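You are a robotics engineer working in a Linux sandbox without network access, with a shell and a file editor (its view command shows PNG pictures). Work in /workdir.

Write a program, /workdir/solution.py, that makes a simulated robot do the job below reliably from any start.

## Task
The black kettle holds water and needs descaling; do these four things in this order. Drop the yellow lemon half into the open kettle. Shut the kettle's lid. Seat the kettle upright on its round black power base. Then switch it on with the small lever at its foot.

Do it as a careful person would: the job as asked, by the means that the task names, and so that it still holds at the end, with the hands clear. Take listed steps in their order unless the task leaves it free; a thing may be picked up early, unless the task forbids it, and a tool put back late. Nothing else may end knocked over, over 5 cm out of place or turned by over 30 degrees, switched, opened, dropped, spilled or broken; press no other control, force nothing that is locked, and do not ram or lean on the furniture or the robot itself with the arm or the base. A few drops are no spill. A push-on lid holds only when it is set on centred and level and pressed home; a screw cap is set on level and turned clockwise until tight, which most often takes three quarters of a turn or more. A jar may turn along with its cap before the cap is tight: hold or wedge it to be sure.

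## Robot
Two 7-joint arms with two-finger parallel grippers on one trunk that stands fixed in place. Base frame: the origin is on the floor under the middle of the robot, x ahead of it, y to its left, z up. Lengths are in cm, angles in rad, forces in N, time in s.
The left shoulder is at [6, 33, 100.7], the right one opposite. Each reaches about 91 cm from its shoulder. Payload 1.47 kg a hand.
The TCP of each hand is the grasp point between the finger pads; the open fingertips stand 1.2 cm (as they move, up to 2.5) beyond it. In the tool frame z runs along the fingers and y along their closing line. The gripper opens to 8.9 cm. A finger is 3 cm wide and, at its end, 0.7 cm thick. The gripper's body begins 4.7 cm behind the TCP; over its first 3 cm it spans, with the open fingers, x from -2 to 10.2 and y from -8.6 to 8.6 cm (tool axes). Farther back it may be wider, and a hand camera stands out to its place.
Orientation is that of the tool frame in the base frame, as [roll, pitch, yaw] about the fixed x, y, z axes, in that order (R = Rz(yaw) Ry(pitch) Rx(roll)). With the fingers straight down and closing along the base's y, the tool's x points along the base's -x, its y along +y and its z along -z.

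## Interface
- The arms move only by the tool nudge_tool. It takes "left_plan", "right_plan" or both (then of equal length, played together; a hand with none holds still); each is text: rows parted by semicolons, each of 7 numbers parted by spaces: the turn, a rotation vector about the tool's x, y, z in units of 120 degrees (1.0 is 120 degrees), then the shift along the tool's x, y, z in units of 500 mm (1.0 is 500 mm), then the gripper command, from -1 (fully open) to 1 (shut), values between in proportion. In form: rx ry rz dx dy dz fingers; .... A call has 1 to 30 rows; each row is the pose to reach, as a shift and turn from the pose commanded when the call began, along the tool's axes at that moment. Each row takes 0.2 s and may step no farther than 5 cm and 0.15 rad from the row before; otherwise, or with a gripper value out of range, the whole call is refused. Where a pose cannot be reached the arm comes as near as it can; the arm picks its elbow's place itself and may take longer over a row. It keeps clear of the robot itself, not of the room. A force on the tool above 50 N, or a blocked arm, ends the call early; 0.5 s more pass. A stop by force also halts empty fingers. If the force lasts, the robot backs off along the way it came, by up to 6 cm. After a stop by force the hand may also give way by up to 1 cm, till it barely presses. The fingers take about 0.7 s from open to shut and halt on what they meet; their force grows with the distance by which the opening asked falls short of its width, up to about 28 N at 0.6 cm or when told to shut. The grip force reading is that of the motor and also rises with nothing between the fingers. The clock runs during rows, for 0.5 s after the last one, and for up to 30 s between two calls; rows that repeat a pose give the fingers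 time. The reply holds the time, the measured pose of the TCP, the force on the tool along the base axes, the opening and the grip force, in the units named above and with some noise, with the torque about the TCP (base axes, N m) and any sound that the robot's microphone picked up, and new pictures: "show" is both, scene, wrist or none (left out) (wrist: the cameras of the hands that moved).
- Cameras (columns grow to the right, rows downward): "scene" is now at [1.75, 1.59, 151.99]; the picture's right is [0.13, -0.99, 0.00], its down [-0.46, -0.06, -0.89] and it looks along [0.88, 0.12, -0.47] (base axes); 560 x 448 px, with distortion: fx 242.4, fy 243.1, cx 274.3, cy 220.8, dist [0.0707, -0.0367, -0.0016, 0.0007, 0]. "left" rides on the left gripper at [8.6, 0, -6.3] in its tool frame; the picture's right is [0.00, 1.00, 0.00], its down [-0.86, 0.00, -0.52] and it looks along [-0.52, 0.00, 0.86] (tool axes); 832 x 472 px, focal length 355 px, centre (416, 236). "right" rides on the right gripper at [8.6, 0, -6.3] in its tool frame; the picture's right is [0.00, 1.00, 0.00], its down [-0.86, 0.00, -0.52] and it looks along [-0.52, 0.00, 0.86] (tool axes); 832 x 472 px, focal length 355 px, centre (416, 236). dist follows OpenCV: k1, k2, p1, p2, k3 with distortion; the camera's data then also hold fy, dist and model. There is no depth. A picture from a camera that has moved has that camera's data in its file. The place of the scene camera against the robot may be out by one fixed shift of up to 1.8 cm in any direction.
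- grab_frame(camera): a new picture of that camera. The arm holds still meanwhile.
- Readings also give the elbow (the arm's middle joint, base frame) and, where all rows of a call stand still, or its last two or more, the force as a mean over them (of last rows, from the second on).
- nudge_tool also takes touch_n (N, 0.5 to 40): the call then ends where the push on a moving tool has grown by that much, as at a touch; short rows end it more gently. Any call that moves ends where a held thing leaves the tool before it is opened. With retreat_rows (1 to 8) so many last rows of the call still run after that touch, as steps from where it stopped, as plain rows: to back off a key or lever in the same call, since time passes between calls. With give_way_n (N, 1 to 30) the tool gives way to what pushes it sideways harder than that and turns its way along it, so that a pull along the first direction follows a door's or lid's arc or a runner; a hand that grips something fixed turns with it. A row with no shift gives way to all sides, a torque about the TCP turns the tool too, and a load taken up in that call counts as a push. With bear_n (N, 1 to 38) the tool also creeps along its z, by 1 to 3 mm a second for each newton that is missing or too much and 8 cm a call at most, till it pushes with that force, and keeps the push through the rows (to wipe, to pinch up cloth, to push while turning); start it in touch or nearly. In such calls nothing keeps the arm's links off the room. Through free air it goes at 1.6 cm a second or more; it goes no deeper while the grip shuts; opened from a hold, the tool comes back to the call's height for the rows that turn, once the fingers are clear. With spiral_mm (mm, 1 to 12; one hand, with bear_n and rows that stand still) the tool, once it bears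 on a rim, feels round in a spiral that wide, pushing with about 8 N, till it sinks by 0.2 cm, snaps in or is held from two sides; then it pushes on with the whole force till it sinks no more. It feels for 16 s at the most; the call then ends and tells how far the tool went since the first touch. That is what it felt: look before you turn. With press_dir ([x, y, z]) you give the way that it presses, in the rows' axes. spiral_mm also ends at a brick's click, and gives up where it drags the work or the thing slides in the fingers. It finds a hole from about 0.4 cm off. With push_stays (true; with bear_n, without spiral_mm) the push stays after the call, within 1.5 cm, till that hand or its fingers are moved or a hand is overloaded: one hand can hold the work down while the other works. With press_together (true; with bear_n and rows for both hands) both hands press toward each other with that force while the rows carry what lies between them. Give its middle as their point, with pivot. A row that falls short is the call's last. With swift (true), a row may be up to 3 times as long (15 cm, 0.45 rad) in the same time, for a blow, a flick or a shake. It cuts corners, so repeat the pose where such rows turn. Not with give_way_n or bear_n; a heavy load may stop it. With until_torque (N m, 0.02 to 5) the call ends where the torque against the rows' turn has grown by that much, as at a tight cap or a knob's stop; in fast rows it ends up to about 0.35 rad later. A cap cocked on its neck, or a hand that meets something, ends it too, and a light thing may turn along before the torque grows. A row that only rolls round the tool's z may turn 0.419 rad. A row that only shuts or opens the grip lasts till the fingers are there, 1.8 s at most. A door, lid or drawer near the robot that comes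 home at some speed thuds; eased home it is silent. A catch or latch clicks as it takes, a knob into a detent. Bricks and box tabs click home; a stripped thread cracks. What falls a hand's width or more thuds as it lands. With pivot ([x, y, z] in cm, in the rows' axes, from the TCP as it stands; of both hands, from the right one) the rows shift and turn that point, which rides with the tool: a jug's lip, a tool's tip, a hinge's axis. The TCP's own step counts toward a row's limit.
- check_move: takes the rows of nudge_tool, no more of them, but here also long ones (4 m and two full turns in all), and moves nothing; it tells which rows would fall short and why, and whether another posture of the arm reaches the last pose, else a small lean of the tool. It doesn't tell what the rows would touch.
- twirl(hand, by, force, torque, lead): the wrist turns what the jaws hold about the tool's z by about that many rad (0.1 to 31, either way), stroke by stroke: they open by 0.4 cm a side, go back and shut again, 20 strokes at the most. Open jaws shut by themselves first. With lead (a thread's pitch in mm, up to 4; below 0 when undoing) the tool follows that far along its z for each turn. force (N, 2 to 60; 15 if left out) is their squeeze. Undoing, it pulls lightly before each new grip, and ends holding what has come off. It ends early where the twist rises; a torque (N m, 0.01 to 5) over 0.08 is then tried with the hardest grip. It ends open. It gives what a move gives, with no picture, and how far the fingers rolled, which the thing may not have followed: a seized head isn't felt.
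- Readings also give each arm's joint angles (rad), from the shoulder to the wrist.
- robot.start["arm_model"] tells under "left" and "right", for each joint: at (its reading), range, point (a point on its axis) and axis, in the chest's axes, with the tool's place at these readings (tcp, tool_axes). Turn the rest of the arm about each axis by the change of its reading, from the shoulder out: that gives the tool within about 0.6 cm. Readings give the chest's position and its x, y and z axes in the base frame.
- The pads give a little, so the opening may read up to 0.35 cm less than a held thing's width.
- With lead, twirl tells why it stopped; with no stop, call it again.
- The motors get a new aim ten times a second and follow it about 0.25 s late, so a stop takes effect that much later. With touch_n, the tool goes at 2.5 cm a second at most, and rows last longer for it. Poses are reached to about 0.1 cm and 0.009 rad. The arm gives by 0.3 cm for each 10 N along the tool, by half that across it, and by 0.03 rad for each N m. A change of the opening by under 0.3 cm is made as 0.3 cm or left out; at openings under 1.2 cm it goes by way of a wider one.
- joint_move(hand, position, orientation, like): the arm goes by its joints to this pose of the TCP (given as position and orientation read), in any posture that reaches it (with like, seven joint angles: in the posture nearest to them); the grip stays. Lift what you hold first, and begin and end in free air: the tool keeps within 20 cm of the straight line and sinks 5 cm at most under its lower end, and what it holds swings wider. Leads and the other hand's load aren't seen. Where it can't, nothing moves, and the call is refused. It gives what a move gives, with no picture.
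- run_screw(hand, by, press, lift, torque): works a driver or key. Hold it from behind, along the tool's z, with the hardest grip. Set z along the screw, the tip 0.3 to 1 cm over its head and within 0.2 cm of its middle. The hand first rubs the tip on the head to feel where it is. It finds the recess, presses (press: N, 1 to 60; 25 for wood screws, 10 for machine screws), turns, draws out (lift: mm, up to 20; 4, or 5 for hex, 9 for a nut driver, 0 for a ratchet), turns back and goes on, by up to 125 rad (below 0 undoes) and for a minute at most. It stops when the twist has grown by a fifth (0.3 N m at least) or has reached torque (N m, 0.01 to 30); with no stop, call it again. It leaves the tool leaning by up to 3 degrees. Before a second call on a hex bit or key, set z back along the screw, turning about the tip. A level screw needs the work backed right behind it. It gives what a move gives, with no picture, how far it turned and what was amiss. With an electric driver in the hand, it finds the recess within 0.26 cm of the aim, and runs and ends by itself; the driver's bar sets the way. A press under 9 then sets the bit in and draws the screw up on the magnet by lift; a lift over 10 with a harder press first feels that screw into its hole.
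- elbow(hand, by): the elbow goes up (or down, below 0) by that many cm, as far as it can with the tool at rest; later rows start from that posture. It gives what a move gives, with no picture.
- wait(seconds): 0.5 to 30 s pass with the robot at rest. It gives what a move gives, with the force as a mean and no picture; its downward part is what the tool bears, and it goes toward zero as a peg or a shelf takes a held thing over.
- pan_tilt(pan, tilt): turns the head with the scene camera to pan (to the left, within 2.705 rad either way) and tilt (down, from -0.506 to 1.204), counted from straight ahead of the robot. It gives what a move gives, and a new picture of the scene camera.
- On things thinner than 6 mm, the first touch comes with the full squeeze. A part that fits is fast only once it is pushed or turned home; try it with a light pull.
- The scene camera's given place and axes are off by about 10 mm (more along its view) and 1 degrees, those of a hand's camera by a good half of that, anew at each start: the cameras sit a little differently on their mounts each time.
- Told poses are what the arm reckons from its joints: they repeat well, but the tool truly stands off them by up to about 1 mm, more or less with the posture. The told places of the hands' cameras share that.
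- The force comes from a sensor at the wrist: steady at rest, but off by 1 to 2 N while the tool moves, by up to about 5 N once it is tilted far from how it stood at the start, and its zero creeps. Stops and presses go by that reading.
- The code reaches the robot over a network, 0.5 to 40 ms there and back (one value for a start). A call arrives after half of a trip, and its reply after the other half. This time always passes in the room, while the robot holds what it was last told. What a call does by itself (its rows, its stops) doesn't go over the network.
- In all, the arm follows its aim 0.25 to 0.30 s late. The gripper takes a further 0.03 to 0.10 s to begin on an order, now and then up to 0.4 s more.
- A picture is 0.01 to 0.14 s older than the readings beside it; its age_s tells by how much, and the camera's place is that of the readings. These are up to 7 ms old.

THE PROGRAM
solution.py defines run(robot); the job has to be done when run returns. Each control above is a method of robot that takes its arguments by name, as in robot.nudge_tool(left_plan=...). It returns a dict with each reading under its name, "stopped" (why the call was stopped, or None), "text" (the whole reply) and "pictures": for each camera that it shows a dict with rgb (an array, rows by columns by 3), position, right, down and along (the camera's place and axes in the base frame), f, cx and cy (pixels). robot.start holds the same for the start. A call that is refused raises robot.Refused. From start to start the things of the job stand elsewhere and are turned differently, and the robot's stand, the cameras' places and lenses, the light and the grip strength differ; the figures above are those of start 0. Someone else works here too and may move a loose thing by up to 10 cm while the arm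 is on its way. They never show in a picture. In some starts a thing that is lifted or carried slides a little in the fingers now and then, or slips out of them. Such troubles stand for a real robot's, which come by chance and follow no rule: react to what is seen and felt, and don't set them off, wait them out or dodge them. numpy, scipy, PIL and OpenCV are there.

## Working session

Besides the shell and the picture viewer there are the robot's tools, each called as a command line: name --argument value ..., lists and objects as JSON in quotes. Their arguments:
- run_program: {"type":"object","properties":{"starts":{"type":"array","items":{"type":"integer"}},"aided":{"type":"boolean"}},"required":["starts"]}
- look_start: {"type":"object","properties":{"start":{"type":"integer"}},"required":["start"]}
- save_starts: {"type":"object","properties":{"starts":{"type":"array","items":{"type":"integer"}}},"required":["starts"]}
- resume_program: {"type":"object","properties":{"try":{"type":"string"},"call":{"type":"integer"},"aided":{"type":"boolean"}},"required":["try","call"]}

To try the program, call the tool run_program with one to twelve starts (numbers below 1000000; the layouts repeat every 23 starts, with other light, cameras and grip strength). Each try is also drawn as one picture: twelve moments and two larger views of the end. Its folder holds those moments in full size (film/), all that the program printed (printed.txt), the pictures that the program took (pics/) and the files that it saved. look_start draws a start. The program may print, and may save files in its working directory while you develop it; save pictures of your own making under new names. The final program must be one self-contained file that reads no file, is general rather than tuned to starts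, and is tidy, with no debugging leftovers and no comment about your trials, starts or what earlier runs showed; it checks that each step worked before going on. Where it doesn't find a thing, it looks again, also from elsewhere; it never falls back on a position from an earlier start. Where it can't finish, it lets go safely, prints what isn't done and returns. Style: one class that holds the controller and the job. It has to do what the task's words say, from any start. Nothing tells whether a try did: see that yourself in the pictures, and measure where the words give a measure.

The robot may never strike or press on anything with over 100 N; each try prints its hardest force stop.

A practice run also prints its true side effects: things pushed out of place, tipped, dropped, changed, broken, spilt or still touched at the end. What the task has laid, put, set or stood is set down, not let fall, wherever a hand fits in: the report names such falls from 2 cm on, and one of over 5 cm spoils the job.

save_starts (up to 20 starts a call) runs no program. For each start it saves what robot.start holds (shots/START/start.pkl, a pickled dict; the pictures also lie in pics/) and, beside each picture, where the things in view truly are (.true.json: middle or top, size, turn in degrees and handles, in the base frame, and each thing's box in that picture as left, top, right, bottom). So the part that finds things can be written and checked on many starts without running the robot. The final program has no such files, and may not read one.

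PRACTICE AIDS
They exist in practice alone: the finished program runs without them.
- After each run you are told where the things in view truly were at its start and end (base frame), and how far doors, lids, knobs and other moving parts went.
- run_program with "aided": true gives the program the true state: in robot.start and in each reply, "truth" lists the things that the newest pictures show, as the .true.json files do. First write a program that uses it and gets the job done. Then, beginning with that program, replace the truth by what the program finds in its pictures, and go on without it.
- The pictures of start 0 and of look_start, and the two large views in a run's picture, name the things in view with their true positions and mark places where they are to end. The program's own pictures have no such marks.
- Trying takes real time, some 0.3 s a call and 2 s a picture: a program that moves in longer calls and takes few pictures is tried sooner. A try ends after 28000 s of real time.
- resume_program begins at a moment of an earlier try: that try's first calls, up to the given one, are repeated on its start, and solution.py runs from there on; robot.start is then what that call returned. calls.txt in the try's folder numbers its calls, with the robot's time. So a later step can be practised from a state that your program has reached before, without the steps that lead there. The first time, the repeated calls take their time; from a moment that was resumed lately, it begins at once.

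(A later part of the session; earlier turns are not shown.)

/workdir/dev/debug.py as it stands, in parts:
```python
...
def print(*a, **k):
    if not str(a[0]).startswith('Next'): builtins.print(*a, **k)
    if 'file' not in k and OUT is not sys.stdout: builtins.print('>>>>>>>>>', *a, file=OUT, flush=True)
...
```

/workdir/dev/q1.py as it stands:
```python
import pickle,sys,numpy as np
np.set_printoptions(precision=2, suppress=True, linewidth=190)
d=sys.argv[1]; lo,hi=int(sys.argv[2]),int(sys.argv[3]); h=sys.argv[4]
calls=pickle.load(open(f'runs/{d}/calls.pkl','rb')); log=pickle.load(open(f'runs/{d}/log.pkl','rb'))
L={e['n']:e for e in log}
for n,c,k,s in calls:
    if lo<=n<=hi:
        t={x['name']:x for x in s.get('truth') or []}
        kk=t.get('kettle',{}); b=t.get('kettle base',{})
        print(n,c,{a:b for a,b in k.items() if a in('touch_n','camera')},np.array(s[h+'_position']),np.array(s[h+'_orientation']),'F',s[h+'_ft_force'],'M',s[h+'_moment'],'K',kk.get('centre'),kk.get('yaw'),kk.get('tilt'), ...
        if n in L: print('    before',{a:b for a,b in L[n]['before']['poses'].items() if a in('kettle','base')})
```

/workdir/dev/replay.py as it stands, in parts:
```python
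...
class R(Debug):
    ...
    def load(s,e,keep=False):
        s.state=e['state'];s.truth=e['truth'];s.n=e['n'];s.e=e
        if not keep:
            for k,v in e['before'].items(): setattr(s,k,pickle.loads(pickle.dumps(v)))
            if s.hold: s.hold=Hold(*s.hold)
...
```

View /tmp/o.png

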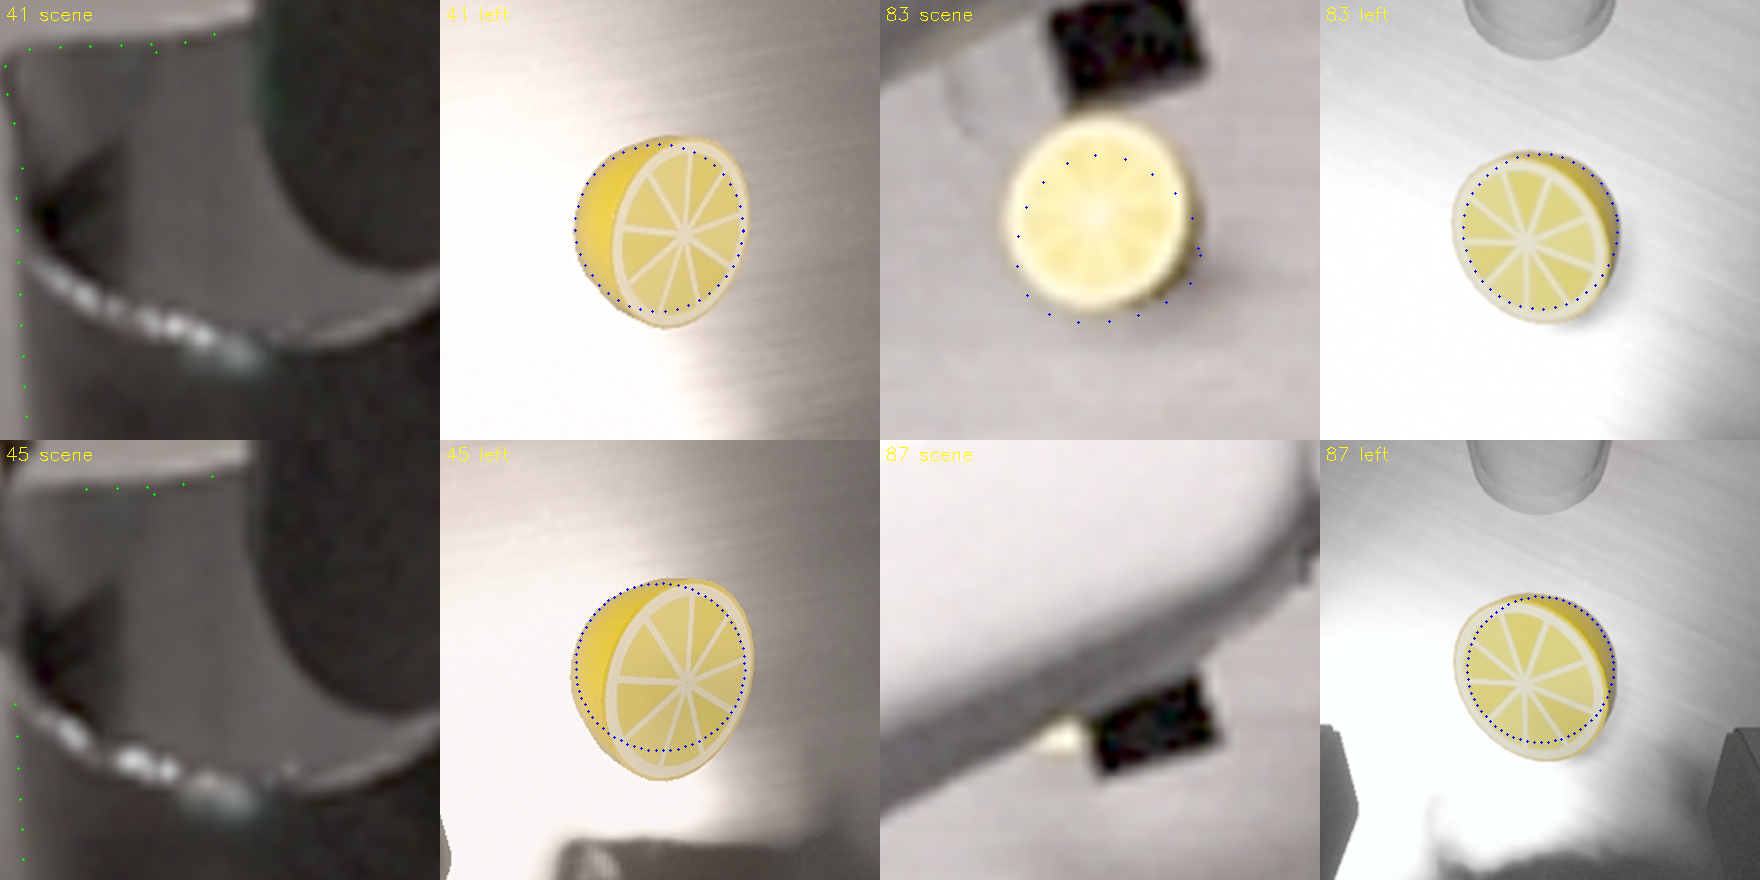

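```bash
cd /workdir; python3 - <<'EOF'
import pickle,glob,numpy as np
from scipy.spatial.transform import Rotation as Ro
np.set_printoptions(precision=1,suppress=True,linewidth=200)
for p in sorted(glob.glob('runs/019*/calls.pkl')+glob.glob('runs/02[02]*/calls.pkl')):
    C=pickle.load(open(p,'rb')); line=p.split('/')[1]; k=0; last=None
    for n,c,a,s in C:
        for h in ('left','right'):
            if 4.95<s[h+'_finger_gap']<5.6 and c=='grab_frame' and a['camera']==h and k<4:
                t={x['name']:x for x in s.get('truth') or []}.get('lemon half')
                if t:
                    d=(np.array(t['centre'])-s[h+'_position'])@Ro.from_euler('xyz',s[h+'_orientation']).as_matrix()
                    if np.linalg.norm(d)<5: line+=f" | {s['clock']:.0f}s {d} t{t['tilt']} g{s[h+'_finger_gap']}"; k+=1
    print(line)
EOF
python3 dev/q1.py 022_start47 24 30 left | cut -c1-150
```

```text
019_start23 | 41s [-0.8  0.1  0.5] t2 g5.24 | 44s [-0.8  0.   0.4] t2 g5.2 | 46s [-0.7 -0.   0.4] t2 g5.2
019_start24 | 53s [-0.4 -0.   0.8] t3 g5.4 | 55s [-0.4  0.   0.7] t3 g5.4 | 58s [-0.3  0.   0.8] t3 g5.4
019_start27 | 50s [-0.8 -0.   0.7] t42 g5.21 | 53s [-0.9  0.   0.6] t42 g5.21 | 56s [-0.9  0.   0.6] t42 g5.21
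019_start28 | 119s [-1.   0.7  0.5] t125 g5.4 | 122s [-1.   0.7  0.6] t125 g5.4 | 125s [-1.1  0.7  0.5] t125 g5.4
019_start29 | 44s [-0.7 -0.1  0.8] t4 g5.29 | 47s [-0.7 -0.1  0.9] t4 g5.29 | 51s [-0.7 -0.1  0.8] t4 g5.29
019_start30 | 47s [-0.8 -0.1  0.7] t41 g5.25 | 49s [-0.9 -0.1  0.6] t42 g5.25 | 53s [-0.8 -0.1  0.7] t41 g5.25
019_start31 | 37s [-0.7 -0.   0.7] t22 g5.21 | 40s [-0.6  0.   0.7] t22 g5.21 | 44s [-0.6  0.   0.7] t21 g5.21
019_start32 | 43s [-0.9  0.   0.5] t30 g5.2 | 46s [-0.8 -0.   0.6] t30 g5.2 | 49s [-0.9  0.   0.6] t30 g5.2
019_start33 | 120s [-0.7  0.1  0.4] t4 g5.16 | 122s [-0.7  0.2  0.5] t4 g5.16 | 126s [-0.7  0.2  0.5] t4 g5.16
019_start34 | 62s [-0.6  0.   0.4] t1 g5.19 | 64s [-0.6  0.   0.4] t1 g5.19 | 68s [-0.6  0.   0.4] t1 g5.19
019_start48 | 46s [-0.6  0.   0.9] t22 g5.36 | 48s [-0.7  0.1  0.9] t22 g5.36 | 53s [-0.6 -0.   0.8] t22 g5.36
019_start49 | 52s [-0.6 -0.   0.6] t1 g5.27 | 55s [-0.6 -0.   0.6] t1 g5.27 | 59s [-0.6 -0.   0.6] t0 g5.27
020_start46 | 86s [-0.9 -0.1  0.4] t5 g5.19 | 89s [-1.  -0.   0.4] t5 g5.19 | 91s [-1.  -0.   0.4] t5 g5.19
020_start50 | 54s [-0.6  0.1  0.7] t40 g5.35 | 57s [-0.7  0.   0.7] t40 g5.35 | 63s [-0.6  0.   0.7] t40 g5.35
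020_start51 | 97s [-0.5  0.1  0.9] t22 g5.28 | 100s [-0.6 -0.   0.9] t22 g5.28 | 103s [-0.5 -0.1  0.9] t22 g5.28
020_start52 | 109s [-0.6  0.1  0.8] t3 g5.4 | 111s [-0.5  0.1  0.8] t4 g5.4 | 115s [-0.6  0.   0.8] t4 g5.4
020_start54 | 86s [-0.6 -0.   0.7] t22 g5.21 | 90s [-0.6  0.   0.8] t22 g5.21 | 97s [-0.6  0.   0.8] t22 g5.21
020_start55 | 84s [-0.7 -0.1  0.6] t31 g5.25 | 86s [-0.7 -0.   0.6] t31 g5.25 | 90s [-0.7 -0.1  0.6] t31 g5.25
022_start47 | 64s [-0.8 -0.8  0.7] t127 g5.08 | 66s [-0.9 -0.8  0.8] t127 g5.08 | 69s [-0.9 -0.8  0.7] t127 g5.08
022_start53 | 43s [-0.6  0.1  0.8] t40 g5.23 | 47s [-0.7 -0.1  0.7] t39 g5.23 | 51s [-0.6 -0.   0.8] t39 g5.23
022_start56 | 108s [-0.5 -0.   0.9] t6 g5.27 | 111s [-0.6  0.   0.9] t8 g5.24 | 115s [-0.6 -0.   0.9] t8 g5.24
022_start57 | 66s [-1.  -0.   0.3] t1 g5.2 | 68s [-1.  -0.1  0.3] t1 g5.2 | 71s [-0.9 -0.   0.3] t1 g5.2
022_start71 | 49s [-0.5  0.   0.8] t14 g5.43 | 51s [-0.5  0.1  0.8] t14 g5.43 | 55s [-0.5  0.1  0.7] t14 g5.43
022_start72 | 48s [-0.5  0.   0.8] t13 g5.25 | 51s [-0.5 -0.1  0.8] t13 g5.25 | 54s [-0.5 -0.   0.8] t13 g5.25
022_start73 | 54s [-0.5 -0.   0.8] t36 g5.24 | 57s [-0.5  0.   0.7] t36 g5.24 | 62s [-0.5 -0.1  0.7] t36 g5.24
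022_start74 | 44s [-0.8  0.1  0.8] t25 g5.29 | 47s [-0.8  0.   0.8] t25 g5.29 | 50s [-0.8  0.1  0.8] t25 g5.29
24 grab_frame {'camera': 'right'} [83.51 33.25 97.55] [-3.14 -0.99 -0.45] F [0.1, -0.9, 0.4] M [0.16, 0.04, 0.08] K [49.2, 14.5, 100.8] -116.0 0 B [79
    before {'kettle': array([50.68, 17.57, 90.99, -2.02,  0.  , -0.  ]), 'base': array([ 79.34, -13.1 ,  91.01,  -0.02,   0.  ,   0.  ])}
25 nudge_tool {'touch_n': 6} [88.6  30.79 93.81] [-3.14 -0.99 -0.45] F [0.2, -0.9, 0.4] M [0.15, 0.05, 0.08] K [49.2, 14.5, 100.8] -116.0 0 B [79.3, -
26 nudge_tool {} [88.63 30.82 93.84] [-3.14 -0.99 -0.46] F [0.4, -1.0, 0.2] M [0.15, 0.03, 0.09] K [49.2, 14.5, 100.8] -116.0 0 B [79.3, -13.0, 92.1]
27 nudge_tool {} [88.73 30.66 95.76] [-3.13 -1.   -0.46] F [0.4, -1.0, -0.1] M [0.16, 0.07, 0.08] K [49.2, 14.5, 100.8] -116.0 0 B [79.3, -13.0, 92.1]
28 nudge_tool {} [ 80.64  34.57 104.76] [ 3.14 -0.99 -0.45] F [0.4, -1.0, -0.2] M [0.17, 0.06, 0.08] K [49.2, 14.5, 100.8] -116.0 0 B [79.3, -13.0, 92
29 joint_move {} [ 76.59  26.54 120.94] [-2.79 -1.08 -1.05] F [0.1, -0.8, 3.2] M [0.29, 0.21, 0.04] K [49.2, 14.5, 100.8] -116.0 0 B [79.3, -13.0, 92.
30 joint_move {} [ 61.76  36.6  118.14] [ 3.13 -1.05 -0.79] F [0.4, -0.4, 1.0] M [0.22, 0.09, 0.02] K [49.2, 14.5, 100.8] -116.0 0 B [79.3, -13.0, 92.
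```

```bash
cd /workdir && wc -l src/* && cat dev/mk.sh && cat src/a_head.py src/b_arm.py
```

```text
  103 src/a_head.py
  140 src/b_arm.py
   65 src/c_things.py
  149 src/d_see.py
  184 src/dd_routes.py
  127 src/e0_job_core.py
  256 src/e_job_see.py
  138 src/f_job_plan.py
  257 src/g_job_steps.py
 1419 total
#!/bin/sh
# usage: mk.sh [extra files]; builds solution.py from src (plus development extras)
cd /workdir && cat src/a_head.py src/b_arm.py src/c_things.py src/d_see.py src/dd_routes.py src/e0_job_core.py src/e_job_see.py src/f_job_plan.py src/g_job_steps.py "$@" > solution.py && python3 -c "exec(open('solution.py').read())" && wc -l solution.py
"""Descale a kettle: lemon in, lid shut, kettle on its base, lever down.

Lengths are in cm and angles in rad. The pose of a thing is (x, y, z, yaw, tilt about x, tilt
about y). A kettle's own x axis runs from the middle of its foot toward its handle. The counter's
own frame lies at its front right corner, x toward the wall and y toward the sink.
"""
import math
from collections import namedtuple
from functools import partial
from itertools import cycle, product

import cv2
import numpy as np
from scipy import ndimage
from scipy.linalg import block_diag
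from scipy.spatial.transform import Rotation

HANDS = ("left", "right")
OTHER = {"left": "right", "right": "left"}
UP = np.array([0.0, 0.0, 1.0])


def unit(v):
    v = np.asarray(v, float)
    return v / (np.linalg.norm(v, axis=-1, keepdims=True) + 1e-12)


def wrap(angle):
    return (angle + np.pi) % (2 * np.pi) - np.pi


def bearing(v):
    return np.arctan2(v[..., 1], v[..., 0])


def _turn(angle, i, j):
    angle = np.asarray(angle, float)
    m = np.zeros(angle.shape + (3, 3))
    m[..., i, i] = m[..., j, j] = np.cos(angle)
    m[..., j, i] = np.sin(angle)
    m[..., i, j] = -m[..., j, i]
    m[..., 3 - i - j, 3 - i - j] = 1.0
    return m


def rot_y(angle):
    return _turn(angle, 2, 0)


def rot_z(angle):
    return _turn(angle, 0, 1)


def rot(vector):
    return Rotation.from_rotvec(vector).as_matrix()


def rotvec(matrix):
    return Rotation.from_matrix(matrix).as_rotvec()


def axes_of(pose):
    return rot([pose[4], pose[5], 0.0]) @ rot_z(pose[3])


def frames_of(scene):
    return {name: (pose[:3], axes_of(pose)) for name, pose in scene.items()}


def placed(pose, points):
    """Points of a thing's own frame, in the base frame."""
    return np.asarray(points, float) @ axes_of(pose).T + pose[:3]


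def pose_of(origin, axes):
    """The pose of a thing that stands about upright."""
    tilt = np.cross(UP, axes[:, 2])
    tilt *= math.acos(min(axes[2, 2], 1.0)) / (np.linalg.norm(tilt) + 1e-12)
    return np.r_[origin, bearing((rot(-tilt) @ axes)[:, 0]), tilt[:2]]


def aim(azimuth, pitch, roll=0.0):
    """Tool axes with the fingers along the azimuth, pitched down; camera on top at roll 0."""
    level = np.array([[0.0, 0.0, 1.0], [0.0, -1.0, 0.0], [1.0, 0.0, 0.0]])
    return rot_z(azimuth) @ rot_y(pitch) @ level @ rot_z(roll)


def lathe(profile, centre=(0.0, 0.0), count=48):
    """Points of a body of revolution, from (radius, height) pairs."""
    a = np.linspace(0, 2 * np.pi, count, endpoint=False)
    return np.vstack([np.c_[centre[0] + r * np.cos(a), centre[1] + r * np.sin(a), np.full(count, z)]
                      for r, z in profile])


def ball(centre, radii):
    profile = [(math.cos(a), math.sin(a)) for a in np.linspace(-1.4, 1.4, 9)]
    return lathe(profile, count=16) * radii + centre


def box(xs, ys, zs):
    return np.array([(x, y, z) for x in xs for y in ys for z in zs], float)


# The arms: two mirrored chains of joints that turn about z, y, z, y, z, y, z.
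SHOULDER = {"left": np.array([6.0, 33.0, 100.7]), "right": np.array([6.0, -33.0, 100.7])}
SIGNS = {"left": np.array([-1.0, 1, -1, 1, -1, 1, -1]), "right": np.ones(7)}
UPPER_ARM = np.array([5.25, 0.0, 29.3])
FOREARM = np.array([-7.75, 0.0, 34.25])
WRIST_TO_TCP = np.array([-7.6, 0.0, 24.68])
FLANGE = np.diag([-1.0, -1.0, 1.0])
LOWEST = np.array([-3.054, -2.024, -3.054, -0.052, -3.054, -1.658, -3.054])
HIGHEST = np.array([3.054, 2.059, 3.054, 3.159, 3.054, 3.106, 3.054])
ELBOW_STRAIGHT = 0.4
REST = np.array([-0.51, -0.58, -0.21, 2.24, 1.39, 1.53, -1.66])
RAISED = np.array([-0.02, -0.45, 0.14, 1.73, 0.58, 0.95, -0.58])
WIDE = np.array([-0.49, -0.6, 0.01, 2.03, 0.71, 1.01, -1.01])
# Places to look from: the posture of both arms and the pan of the head.
VANTAGES = ((REST, 0.1), (RAISED, 0.0), (WIDE, 0.3), (REST, -0.1))
OPEN = 8.9
GIVE_PER_TORQUE = 0.03

# Balls that fill the right arm: the joint that carries each, its place from that joint, its radius.
ARM_BALLS = np.array([
    (2, -5, 0, -8, 5.8), (2, 0, 0, 0, 5.8),
    (3, 0, -8.5, 0, 5.8), (3, -4, -8.5, 6, 5.5), (3, -7.75, -8, 12, 5.8), (3, -7.75, 0, 12.5, 5.6),
    (4, 0, 0, -15, 5), (4, 0, -4, -9, 5), (4, 0, -6.5, -4, 4.5), (4, 0, -6, 0, 4.8),
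    (5, 0, 0.5, 0, 5.2), (5, -6.5, 0, -0.5, 5), (5, -7.6, 0, 5.5, 4.5)])


def chain(hand, joints):
    """Origin and axes of each of the seven joints; the last pair is the tool's pose."""
    joints = np.asarray(joints) * SIGNS[hand]
    axes = [rot_z(joints[..., 0])]
    for k in range(1, 7):
        axes.append(axes[-1] @ (rot_y if k % 2 else rot_z)(joints[..., k]))
    axes[6] = axes[6] @ FLANGE
    elbow = SHOULDER[hand] + axes[2] @ UPPER_ARM
    wrist = elbow + axes[3] @ FOREARM
    shoulder = np.broadcast_to(SHOULDER[hand], elbow.shape)
    origins = [shoulder, shoulder, elbow, elbow, wrist, wrist, wrist + axes[5] @ WRIST_TO_TCP]
    return np.stack(origins, -2), np.stack(axes, -3)


def postures(hand, point, axes):
    """Joint angles that reach a tool pose, for a sweep of the last joint."""
    last = np.linspace(-2.95, 2.95, 61)
    sixth = axes @ FLANGE @ rot_z(-last)
    wrist = point - sixth @ WRIST_TO_TCP - SHOULDER[hand]
    upper, fore = np.linalg.norm(UPPER_ARM), np.linalg.norm(FOREARM)
    bend = ((wrist ** 2).sum(1) - upper ** 2 - fore ** 2) / (2 * upper * fore)
    elbow = np.arccos(np.clip(bend, -1, 1)) + ELBOW_STRAIGHT
    fourth, line = rot_y(elbow), unit(wrist)
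    own_line = unit(UPPER_ARM + fourth @ FOREARM)
    own_hinge = np.broadcast_to([0.0, 1.0, 0.0], line.shape)
    own = np.stack([own_line, own_hinge, np.cross(own_line, own_hinge)], 1)
    # The arm swivels about the shoulder-wrist line until the fifth and sixth axes are square.
    along = (sixth[:, :, 1] * line).sum(1)
    across = sixth[:, :, 1] - along[:, None] * line
    fifth = (own @ fourth[:, :, 2:])[..., 0]
    swivel = -fifth[:, 0] * along / (fifth[:, 2] * np.linalg.norm(across, axis=1) + 1e-9)
    possible = (np.abs(bend) < 1) & (np.abs(swivel) < 1)
    found = []
    for angle in np.arccos(np.clip(swivel, -1, 1)) * [[1], [-1]]:
        normal = (np.cos(angle)[:, None] * unit(across)
                  + np.sin(angle)[:, None] * np.cross(line, unit(across)))
        third = np.stack([line, np.cross(normal, line), normal], 2) @ own
        rest = (third @ fourth).transpose(0, 2, 1) @ sixth
        for s in (1, -1):
            found.append(np.c_[
                np.arctan2(s * third[:, 1, 2], s * third[:, 0, 2]),
                s * np.arccos(np.clip(third[:, 2, 2], -1, 1)),
                np.arctan2(s * third[:, 2, 1], -s * third[:, 2, 0]), elbow,
                np.arctan2(-rest[:, 0, 1], rest[:, 1, 1]),
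                np.arctan2(-rest[:, 2, 0], rest[:, 2, 2]), last][possible])
    found = np.vstack(found) * SIGNS[hand]
    return found[((found > LOWEST) & (found < HIGHEST)).all(1)]


def track(hand, joints, point, axes):
    """The least joint motion that takes the tool to a near pose, and by how much it misses."""
    for _ in range(3):
        origins, frames = chain(hand, joints)
        hinges = np.stack([frames[:, k, :, 1 if k % 2 else 2] for k in range(7)], 1)
        hinges = hinges * SIGNS[hand][:, None]
        slope = np.concatenate([np.cross(hinges, origins[:, 6:] - origins) / 30, hinges], 2)
        miss = np.c_[(point - origins[:, 6]) / 30, np.cross(frames[:, 6], axes, axis=1).sum(2) / 2]
        square = slope.transpose(0, 2, 1) @ slope + 1e-4 * np.eye(6)
        joints = joints + (slope @ np.linalg.solve(square, miss[..., None]))[..., 0]
    return joints, 30 * np.linalg.norm(miss, axis=1)


def stretch(hand, points, axes):
    """How near to its shoulder the wrist can be with the tool at this pose."""
    offset = points - WRIST_TO_TCP[2] * axes[..., 2] - SHOULDER[hand]
    along = (offset * axes[..., 2]).sum(-1)
    across = np.linalg.norm(offset - along[..., None] * axes[..., 2], axis=-1)
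    return np.hypot(along, across + WRIST_TO_TCP[0])


def fingertip(gap):
    """How far the fingertips stand beyond the TCP."""
    return 2.5 - 1.3 * (gap / OPEN) ** 2.5


def sized(centres, radii):
    return np.concatenate([centres, np.broadcast_to(radii, centres[..., :1].shape)], -1)


def hand_balls(points, axes, gap):
    """Balls (x, y, z, radius) that fill the hand; the first ten are its fingers."""
    gap = np.asarray(gap, float)
    tip, half = fingertip(gap), gap / 2
    rows = [(x, side * (half + out), tip - back, radius) for side in (1, -1)
            for x, out, back, radius in ((0.8, 0.35, 0.7, 0.75), (-0.8, 0.35, 0.7, 0.75),
                                         (0, 0.5, 2.6, 1.5), (0, 1.3, 5.2, 1.7), (0, 2.6, 8, 1.7))]
    rows += [(0, side * y, z, radius) for side in (1, -1)
             for y, z, radius in ((2.6, -7.8, 3.0), (2.2, -11.5, 3.7))]
    rows += [(0, 0, -15.5, 4.5), (9.1, 0, -8, 2.4), (5.5, 0, -10.5, 1.6)]
    local = np.stack([np.stack(np.broadcast_arrays(*row, gap)[:4], -1) for row in rows], -2)
    return sized(points[..., None, :] + local[..., :3] @ np.swapaxes(axes, -1, -2), local[..., 3:])


def arm_balls(hand, joints, gap):
    """Balls that fill an arm and then its hand."""
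    origins, axes = chain(hand, joints)
    joint = ARM_BALLS[:, 0].astype(int)
    local = ARM_BALLS[:, 1:4] * [1, SIGNS[hand][0], 1]
    centres = origins[..., joint, :] + (axes[..., joint, :, :] @ local[..., None])[..., 0]
    return np.concatenate([sized(centres, ARM_BALLS[:, 4:]),
                           hand_balls(origins[..., 6, :], axes[..., 6, :, :], gap)], -2)


def clear_of(balls, posts):
    """Each ball's distance to the nearest upright cylinder (x, y, radius, bottom, top)."""
    x, y, z, radius = np.moveaxis(balls, -1, 0).astype(np.float32)
    least = np.full(x.shape, 99.0, np.float32)
    for px, py, width, bottom, top in np.asarray(posts, np.float32):
        side = np.sqrt((x - px) ** 2 + (y - py) ** 2) - width
        over = np.maximum(z - top, bottom - z)
        least = np.minimum(least, np.sqrt(np.maximum(side, 0) ** 2 + np.maximum(over, 0) ** 2))
    return least - radius
```

```bash
cd /workdir && cat src/g_job_steps.py src/e0_job_core.py
```

```text
    # ---------------------------------------------------------------- the job

    def route(self, plan):
        """A plan's route, for the things as they were last seen."""
        return plan.builder(self.poses, plan.hand, plan.draw)

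    def stops(self, plan):
        return [(plan.hand, stop.point[0], stop.axes[0]) for stop in self.route(plan).stops]

    def approach(self, plan):
        """Brings the hand to a route's entry, watching the things; returns the route's stops."""
        if plan.cost >= FORBIDDEN:
            raise Setback("no hand finds a route")
        hand, route, before = plan.hand, self.route(plan), dict(self.poses)
        self.travel(OTHER[hand], REST)
        self.travel(hand, plan.joints)
        if hand != self.lemon_hand():
            self.grip(hand, route.stops[1].gap)
        for k in (0, 1):
            self.way_out = self.stops(plan)[:k]
            self.move(*self.stops(plan)[k])
            if self.look(route.thing):
                raise Setback(f"the {route.thing} is lost from sight")
            for name, pose in before.items():
                if differ(name, self.poses[name], pose):
                    raise Setback(f"the {name} has been moved")
        stops = self.stops(plan)
        self.move(*stops[1])
        self.way_out = [stops[1], stops[0]]
        return stops

    def back_out(self):
        while self.way_out:
            self.move(*self.way_out.pop(0))

    def short_of(self, hand, point, axes):
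        return np.linalg.norm(self.remaining(hand, point, axes)[1])

    def take_lemon(self):
        plans = [(self.plan(take_route, hand), self.plan(drop_route, hand)) for hand in HANDS]
        take, drop = min(plans, key=lambda pair: pair[0].cost + pair[1].cost)
        if max(take.cost, drop.cost) >= FORBIDDEN:
            self.rearrange()
            return
        stops = self.approach(take)
        self.feel(*stops[2], force=6)
        self.grip(take.hand, LEMON_GRIP)
        if not self.lemon_hand():
            self.grip(take.hand, OPEN)
            raise Setback("the fingers missed the lemon")
        del self.poses["lemon"]
        self.fell_over_mouth = False
        self.lemon_way, self.way_out = (take.joints, stops), stops[3:]
        self.back_out()

    def put_back_lemon(self):
        joints, stops = self.lemon_way
        self.travel(self.lemon_hand(), joints)
        self.way_out = [stops[1], stops[0]]
        self.move(*stops[1])
        self.feel(*stops[2], force=4)
        self.grip(stops[2][0], OPEN)

    def release_lemon(self, hand):
        plan = self.plan(drop_route, hand)
        if plan.cost >= FORBIDDEN:
            self.put_back_lemon()
            raise Setback(f"the {hand} hand does not reach the kettle's mouth")
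        try:
            self.feel(*self.approach(plan)[2], force=5)
            if self.look("kettle") or self.short_of(*self.stops(plan)[2]) > 1.2:
                raise Setback("the lemon is not over the kettle's mouth")
            self.grip(hand, LEMON_FREE)
        finally:
            off_middle = np.linalg.norm(self.tool(hand)[0][:2] - self.poses["kettle"][:2])
            self.fell_over_mouth = not self.lemon_hand() and off_middle < 8
        self.call("wait", seconds=1.0)
        self.look()
        self.lemon_inside = self.lemon_shows_inside()

    def drop_lemon(self):
        if self.lid != "open":
            raise Setback("the lid is not open")
        if not self.lemon_hand():
            if self.find("lemon") or not self.survey("lemon"):
                self.take_lemon()
            elif self.fell_over_mouth:
                self.lemon_inside = True
            else:
                raise Setback("the lemon is not to be seen")
        if self.lemon_hand():
            self.release_lemon(self.lemon_hand())

    def borne(self):
        """How much of the held kettle's weight the hand bears."""
        return self.unloaded - self.force(self.hold.hand)[2]

    def bring(self, origin, yaw, pace):
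        """Moves the held kettle to a place, upright; stops if it meets something or slips."""
        axes = rot_z(yaw) @ self.hold.axes.T
        force = 7.5 + np.clip(KETTLE_WEIGHT - self.borne(), 0, KETTLE_WEIGHT)
        self.move(self.hold.hand, origin - axes @ self.hold.offset, axes, pace, touch_n=force)
        self.follow_hand()

    def hover(self, origin, yaw, pace):
        """Brings the held kettle to a place and makes up for what it has sagged in the fingers."""
        for _ in range(3):
            self.bring(origin, yaw, pace)
            self.look()
            kettle = self.poses["kettle"]
            if abs(kettle[2] - origin[2]) + 8 * np.hypot(*kettle[4:]) < 0.7:
                break
        if origin[2] > COUNTER_TOP + 3 and self.borne() < KETTLE_WEIGHT - 3:
            raise Setback("the kettle has slipped in the fingers")

    def take_kettle(self, plan):
        hand, grasp = plan.hand, self.approach(plan)[2]
        opening = self.asked[hand]
        self.feel(*grasp, force=6)
        if self.short_of(*grasp) > 0.8:
            raise Setback("the fingers ran into the kettle")
        self.unloaded = self.force(hand)[2]
        self.grip(hand, 0.0)
        if not max(opening - 3.6, 0.2) < self.gap(hand) < opening - 1.5:
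            self.grip(hand, opening)
            raise Setback("the fingers missed their hold on the kettle")
        self.note_hold(hand)

    def carry(self, plan):
        """Takes the kettle along a planned route and lets go of it at the end."""
        self.take_kettle(plan)
        first, before, route = self.hold, dict(self.poses), self.route(plan)
        path = [(origin[0], yaw[0]) for origin, yaw in route.path]
        lifted = path[0]
        try:
            for k in range(len(path) - 1):
                self.hover(*path[k], pace=1.5 if k else 0.8)
                if np.linalg.norm(self.hold.offset - first.offset) > 4:
                    raise Setback("the kettle hangs askew in the fingers")
                scene = dict(self.poses, kettle=before["kettle"])
                route = plan.builder(scene, plan.hand, plan.draw)
                path = [(origin[0], yaw[0]) for origin, yaw in route.path]
                if (differ("base", scene["base"], before["base"])
                        and self.hand_cost(plan.hand, route, scene)[0] >= FORBIDDEN):
                    raise Setback("the base has been moved")
            (above, _), (goal, yaw) = path[-2:]
            self.bring(goal + min(above[2] - goal[2], 1.3) * UP, yaw, pace=0.8)
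        except Setback:
            if self.borne() > KETTLE_WEIGHT - 3:
                self.bring(*lifted, pace=1.5)
            raise
        finally:
            self.set_down(route.stops[2].gap)

    def set_down(self, opening):
        """Lowers the held kettle until the hand no longer bears it, and opens the fingers."""
        hand = self.hold.hand
        point, axes = self.tool(hand)
        if self.borne() > 6:
            self.feel(hand, point - 5 * UP, axes, force=self.borne() - 4, pace=0.15)
        for _ in range(8):
            if self.borne() > 2.5:
                self.rows(hand, np.zeros((2, 3)), np.tile(-0.2 * UP @ axes, (2, 1)))
        self.follow_hand()
        self.hold = None
        self.grip(hand, opening)
        point, axes = self.tool(hand)
        self.way_out = [(hand, point - 7 * axes[:, 2], axes),
                        (hand, point - 12 * axes[:, 2] + 7 * UP, axes)]

    def rearrange(self):
        """Moves the kettle on the counter so that the hands get at it better."""
        self.shifts += 1
        if self.shifts > 7:
            raise Setback("no place for the kettle helps the hands")
        holds = (handle_hold, rim_hold) if self.lid == "open" else (handle_hold,)
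        self.carry(self.best_plan(*(partial(shift_route, hold) for hold in holds)))

    def shut_lid(self):
        # Only an open kettle can be taken by its rim, so it is put to rights first.
        plan = self.best_plan(lid_route)
        if max(plan.cost, self.seating_plan().cost) >= (7 if self.shifts < 3 else FORBIDDEN):
            self.rearrange()
            return
        stops = self.approach(plan)
        self.feel(*stops[2], force=8)
        self.way_out, self.lid = stops[3:], "shut"
        self.back_out()

    def seated(self):
        return self.apart("kettle", "base") < 1.1 and np.hypot(*self.poses["kettle"][4:]) < 0.04

    def seat_kettle(self):
        self.switched_on, heading = False, None
        if self.apart("kettle", "base") < ON_BASE:
            plug = placed(self.poses["counter"], FITTINGS["plug"][:2] + (0,))
            heading = bearing(plug - self.poses["base"][:3]) + next(self.slants)
        plan = self.seating_plan(heading)
        if plan.cost < FORBIDDEN:
            self.carry(plan)
        else:
            self.rearrange()

    def switch_on(self):
        plan = self.best_plan(lever_route)
        if plan.cost >= FORBIDDEN:
            self.seat_kettle()
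            return
        hand, point, axes = self.approach(plan)[2]
        self.sounds = ""
        self.feel(hand, point - 0.8 * UP, axes, force=5, pace=0.2)
        self.back_out()
        self.look()
        self.switched_on = self.lamp_glow() > 90 or "click" in self.sounds

    def undone(self):
        """The steps that are still to do, in their order, by what was last seen and heard."""
        steps = [("drop the lemon into the kettle", self.drop_lemon, self.lemon_inside),
                 ("shut the lid", self.shut_lid, self.lid == "shut"),
                 ("seat the kettle on its base", self.seat_kettle, self.seated()),
                 ("switch the kettle on", self.switch_on, self.switched_on)]
        return [(words, step) for words, step, done in steps if not done]

    def retire(self):
        """Lets go of what is still held and takes the arms away."""
        try:
            self.back_out()
            if self.lemon_hand():
                self.put_back_lemon()
                self.back_out()
            for hand in HANDS:
                self.travel(hand, REST)
        except Setback as setback:
            print(f"Setback: {setback}.")

    def run(self):
        """Takes stock and does the first step that is not done, until none is left."""
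        for _ in range(20):
            try:
                self.back_out()
                missing = self.survey("kettle", "base", *{"counter"} - set(self.poses))
                if missing:
                    raise Setback(f"the {missing[0]} is not to be seen")
                if not self.undone():
                    print("Done.")
                    return
                words, step = self.undone()[0]
                print(f"Next: {words}.")
                step()
            except (Setback, ValueError) as setback:
                print(f"Setback: {setback}.")
        self.retire()
        print("Not done:", "; ".join(words for words, _ in self.undone()))


def run(robot):
    Descaler(robot).run()
class Setback(Exception):
    """A step did not go as meant; it is begun anew."""


class Descaler:
    """Sees the kitchen, plans the arms' routes and does the job."""

    def __init__(self, robot):
        self.robot = robot
        self.state = dict(robot.start)
        self.asked = {hand: OPEN for hand in HANDS}
        self.sounds = ""
        self.random = np.random.default_rng(0)
        self.mounts = np.zeros(6 * len(CAMERAS))
        self.mount_trust = MOUNT_TRUST
        self.sights = {}
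        self.fingers_seen = {hand: 0.42 for hand in HANDS}
        self.views = []
        self.poses = {}
        self.lid = "open"
        self.hold = None
        self.unloaded = 0.0
        self.way_out = []
        self.lemon_way = None
        self.fell_over_mouth = False
        self.lemon_inside = False
        self.switched_on = False
        self.shifts = 0
        self.slants = cycle((0.0, 1.1, -1.1))

    # ---------------------------------------------------------------- moving

    def call(self, control, **arguments):
        try:
            reply = getattr(self.robot, control)(**arguments)
        except self.robot.Refused as refusal:
            raise Setback(f"{control} was refused: {refusal}") from refusal
        self.state.update(reply)
        lines = reply["text"].splitlines()
        self.sounds += "".join(line for line in lines if line.startswith("heard"))
        return reply

    def tool(self, hand):
        return (np.array(self.state[hand + "_position"]),
                Rotation.from_euler("xyz", self.state[hand + "_orientation"]).as_matrix())

    def joints(self, hand):
        return np.array(self.state[hand + "_joint angles"])

    def gap(self, hand):
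        return self.state[hand + "_finger_gap"]

    def force(self, hand):
        return np.array(self.state[hand + "_ft_force"])

    def lemon_hand(self):
        """The hand that holds the lemon, if one does."""
        for hand in HANDS:
            if self.asked[hand] == LEMON_GRIP and self.gap(hand) > LEMON_GRIP + 0.15:
                return hand
        return None

    def rows(self, hand, turns, shifts, **options):
        """Plays turns and shifts in the tool's axes; returns why the arm was stopped, if it was."""
        fingers = np.full(len(turns), 1 - 2 * self.asked[hand] / OPEN)
        table = np.c_[turns / (2 * np.pi / 3), shifts / 50, fingers]
        text = "; ".join(" ".join(f"{value:.5f}" for value in row) for row in table)
        return self.call("nudge_tool", **{hand + "_plan": text}, **options)["stopped"]

    def grip(self, hand, gap):
        if gap != self.asked[hand] or abs(gap - self.gap(hand)) > 0.5:
            self.asked[hand] = gap
            self.rows(hand, np.zeros((3, 3)), np.zeros((3, 3)))

    def remaining(self, hand, point, axes):
        """The turn and the shift, in the tool's axes, that take it to a pose."""
        here, frame = self.tool(hand)
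        unloaded = rot(-GIVE_PER_TORQUE * np.array(self.state[hand + "_moment"])) @ frame
        return rotvec(axes @ frame.T) @ unloaded, (point - here) @ unloaded

    def move(self, hand, point, axes, pace=3.0, **options):
        """Takes the tool through free air along a straight line, at about pace cm a row."""
        for attempt in range(8):
            turn, shift = self.remaining(hand, point, axes)
            miss = max(np.linalg.norm(shift), 30 * np.linalg.norm(turn))
            if miss < 0.25 + 0.15 * attempt:
                return
            part = min(1.0, 27 * pace / miss)
            count = math.ceil(part * miss / pace) + 1
            shares = part * (1 - np.cos(np.pi * np.r_[1:count + 1, count] / count))[:, None] / 2
            stopped = self.rows(hand, shares * turn, shares * shift, **options)
            if stopped or np.linalg.norm(self.force(hand)) > 24:
                raise Setback(stopped or f"the {hand} hand presses on something")
        raise Setback(f"the {hand} arm falls short")

    def feel(self, hand, point, axes, force, pace=0.5):
        """Takes the tool slowly toward a pose; tells whether it met something on the way."""
        for _ in range(2):
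            turn, shift = self.remaining(hand, point, axes)
            miss = max(np.linalg.norm(shift), 30 * np.linalg.norm(turn))
            if miss > 0.3:
                count = min(math.ceil(miss / pace), 29)
                shares = np.r_[1:count + 1, count][:, None] / count
                if self.rows(hand, shares * turn, shares * shift, touch_n=force):
                    return True
        return False

    def travel(self, hand, goal):
        """Takes an arm by its joints to a posture, round whatever is in the way."""
        for _ in range(6):
            if np.abs(goal - self.joints(hand)).max() < 0.2:
                return
            for joints in self.legs(hand, goal):
                point, axes = (each[6] for each in chain(hand, joints))
                angles = Rotation.from_matrix(axes).as_euler("xyz")
                try:
                    reply = self.call("joint_move", hand=hand, position=point.tolist(),
                                      orientation=angles.tolist(), like=joints.tolist())
                except Setback:
                    break
                if reply["stopped"]:
                    raise Setback(reply["stopped"])
                if np.abs(joints - self.joints(hand)).max() > 0.3:
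                    break
        if np.linalg.norm(self.tool(hand)[0] - chain(hand, goal)[0][6]) > 3:
            raise Setback(f"the {hand} arm finds no way")
```

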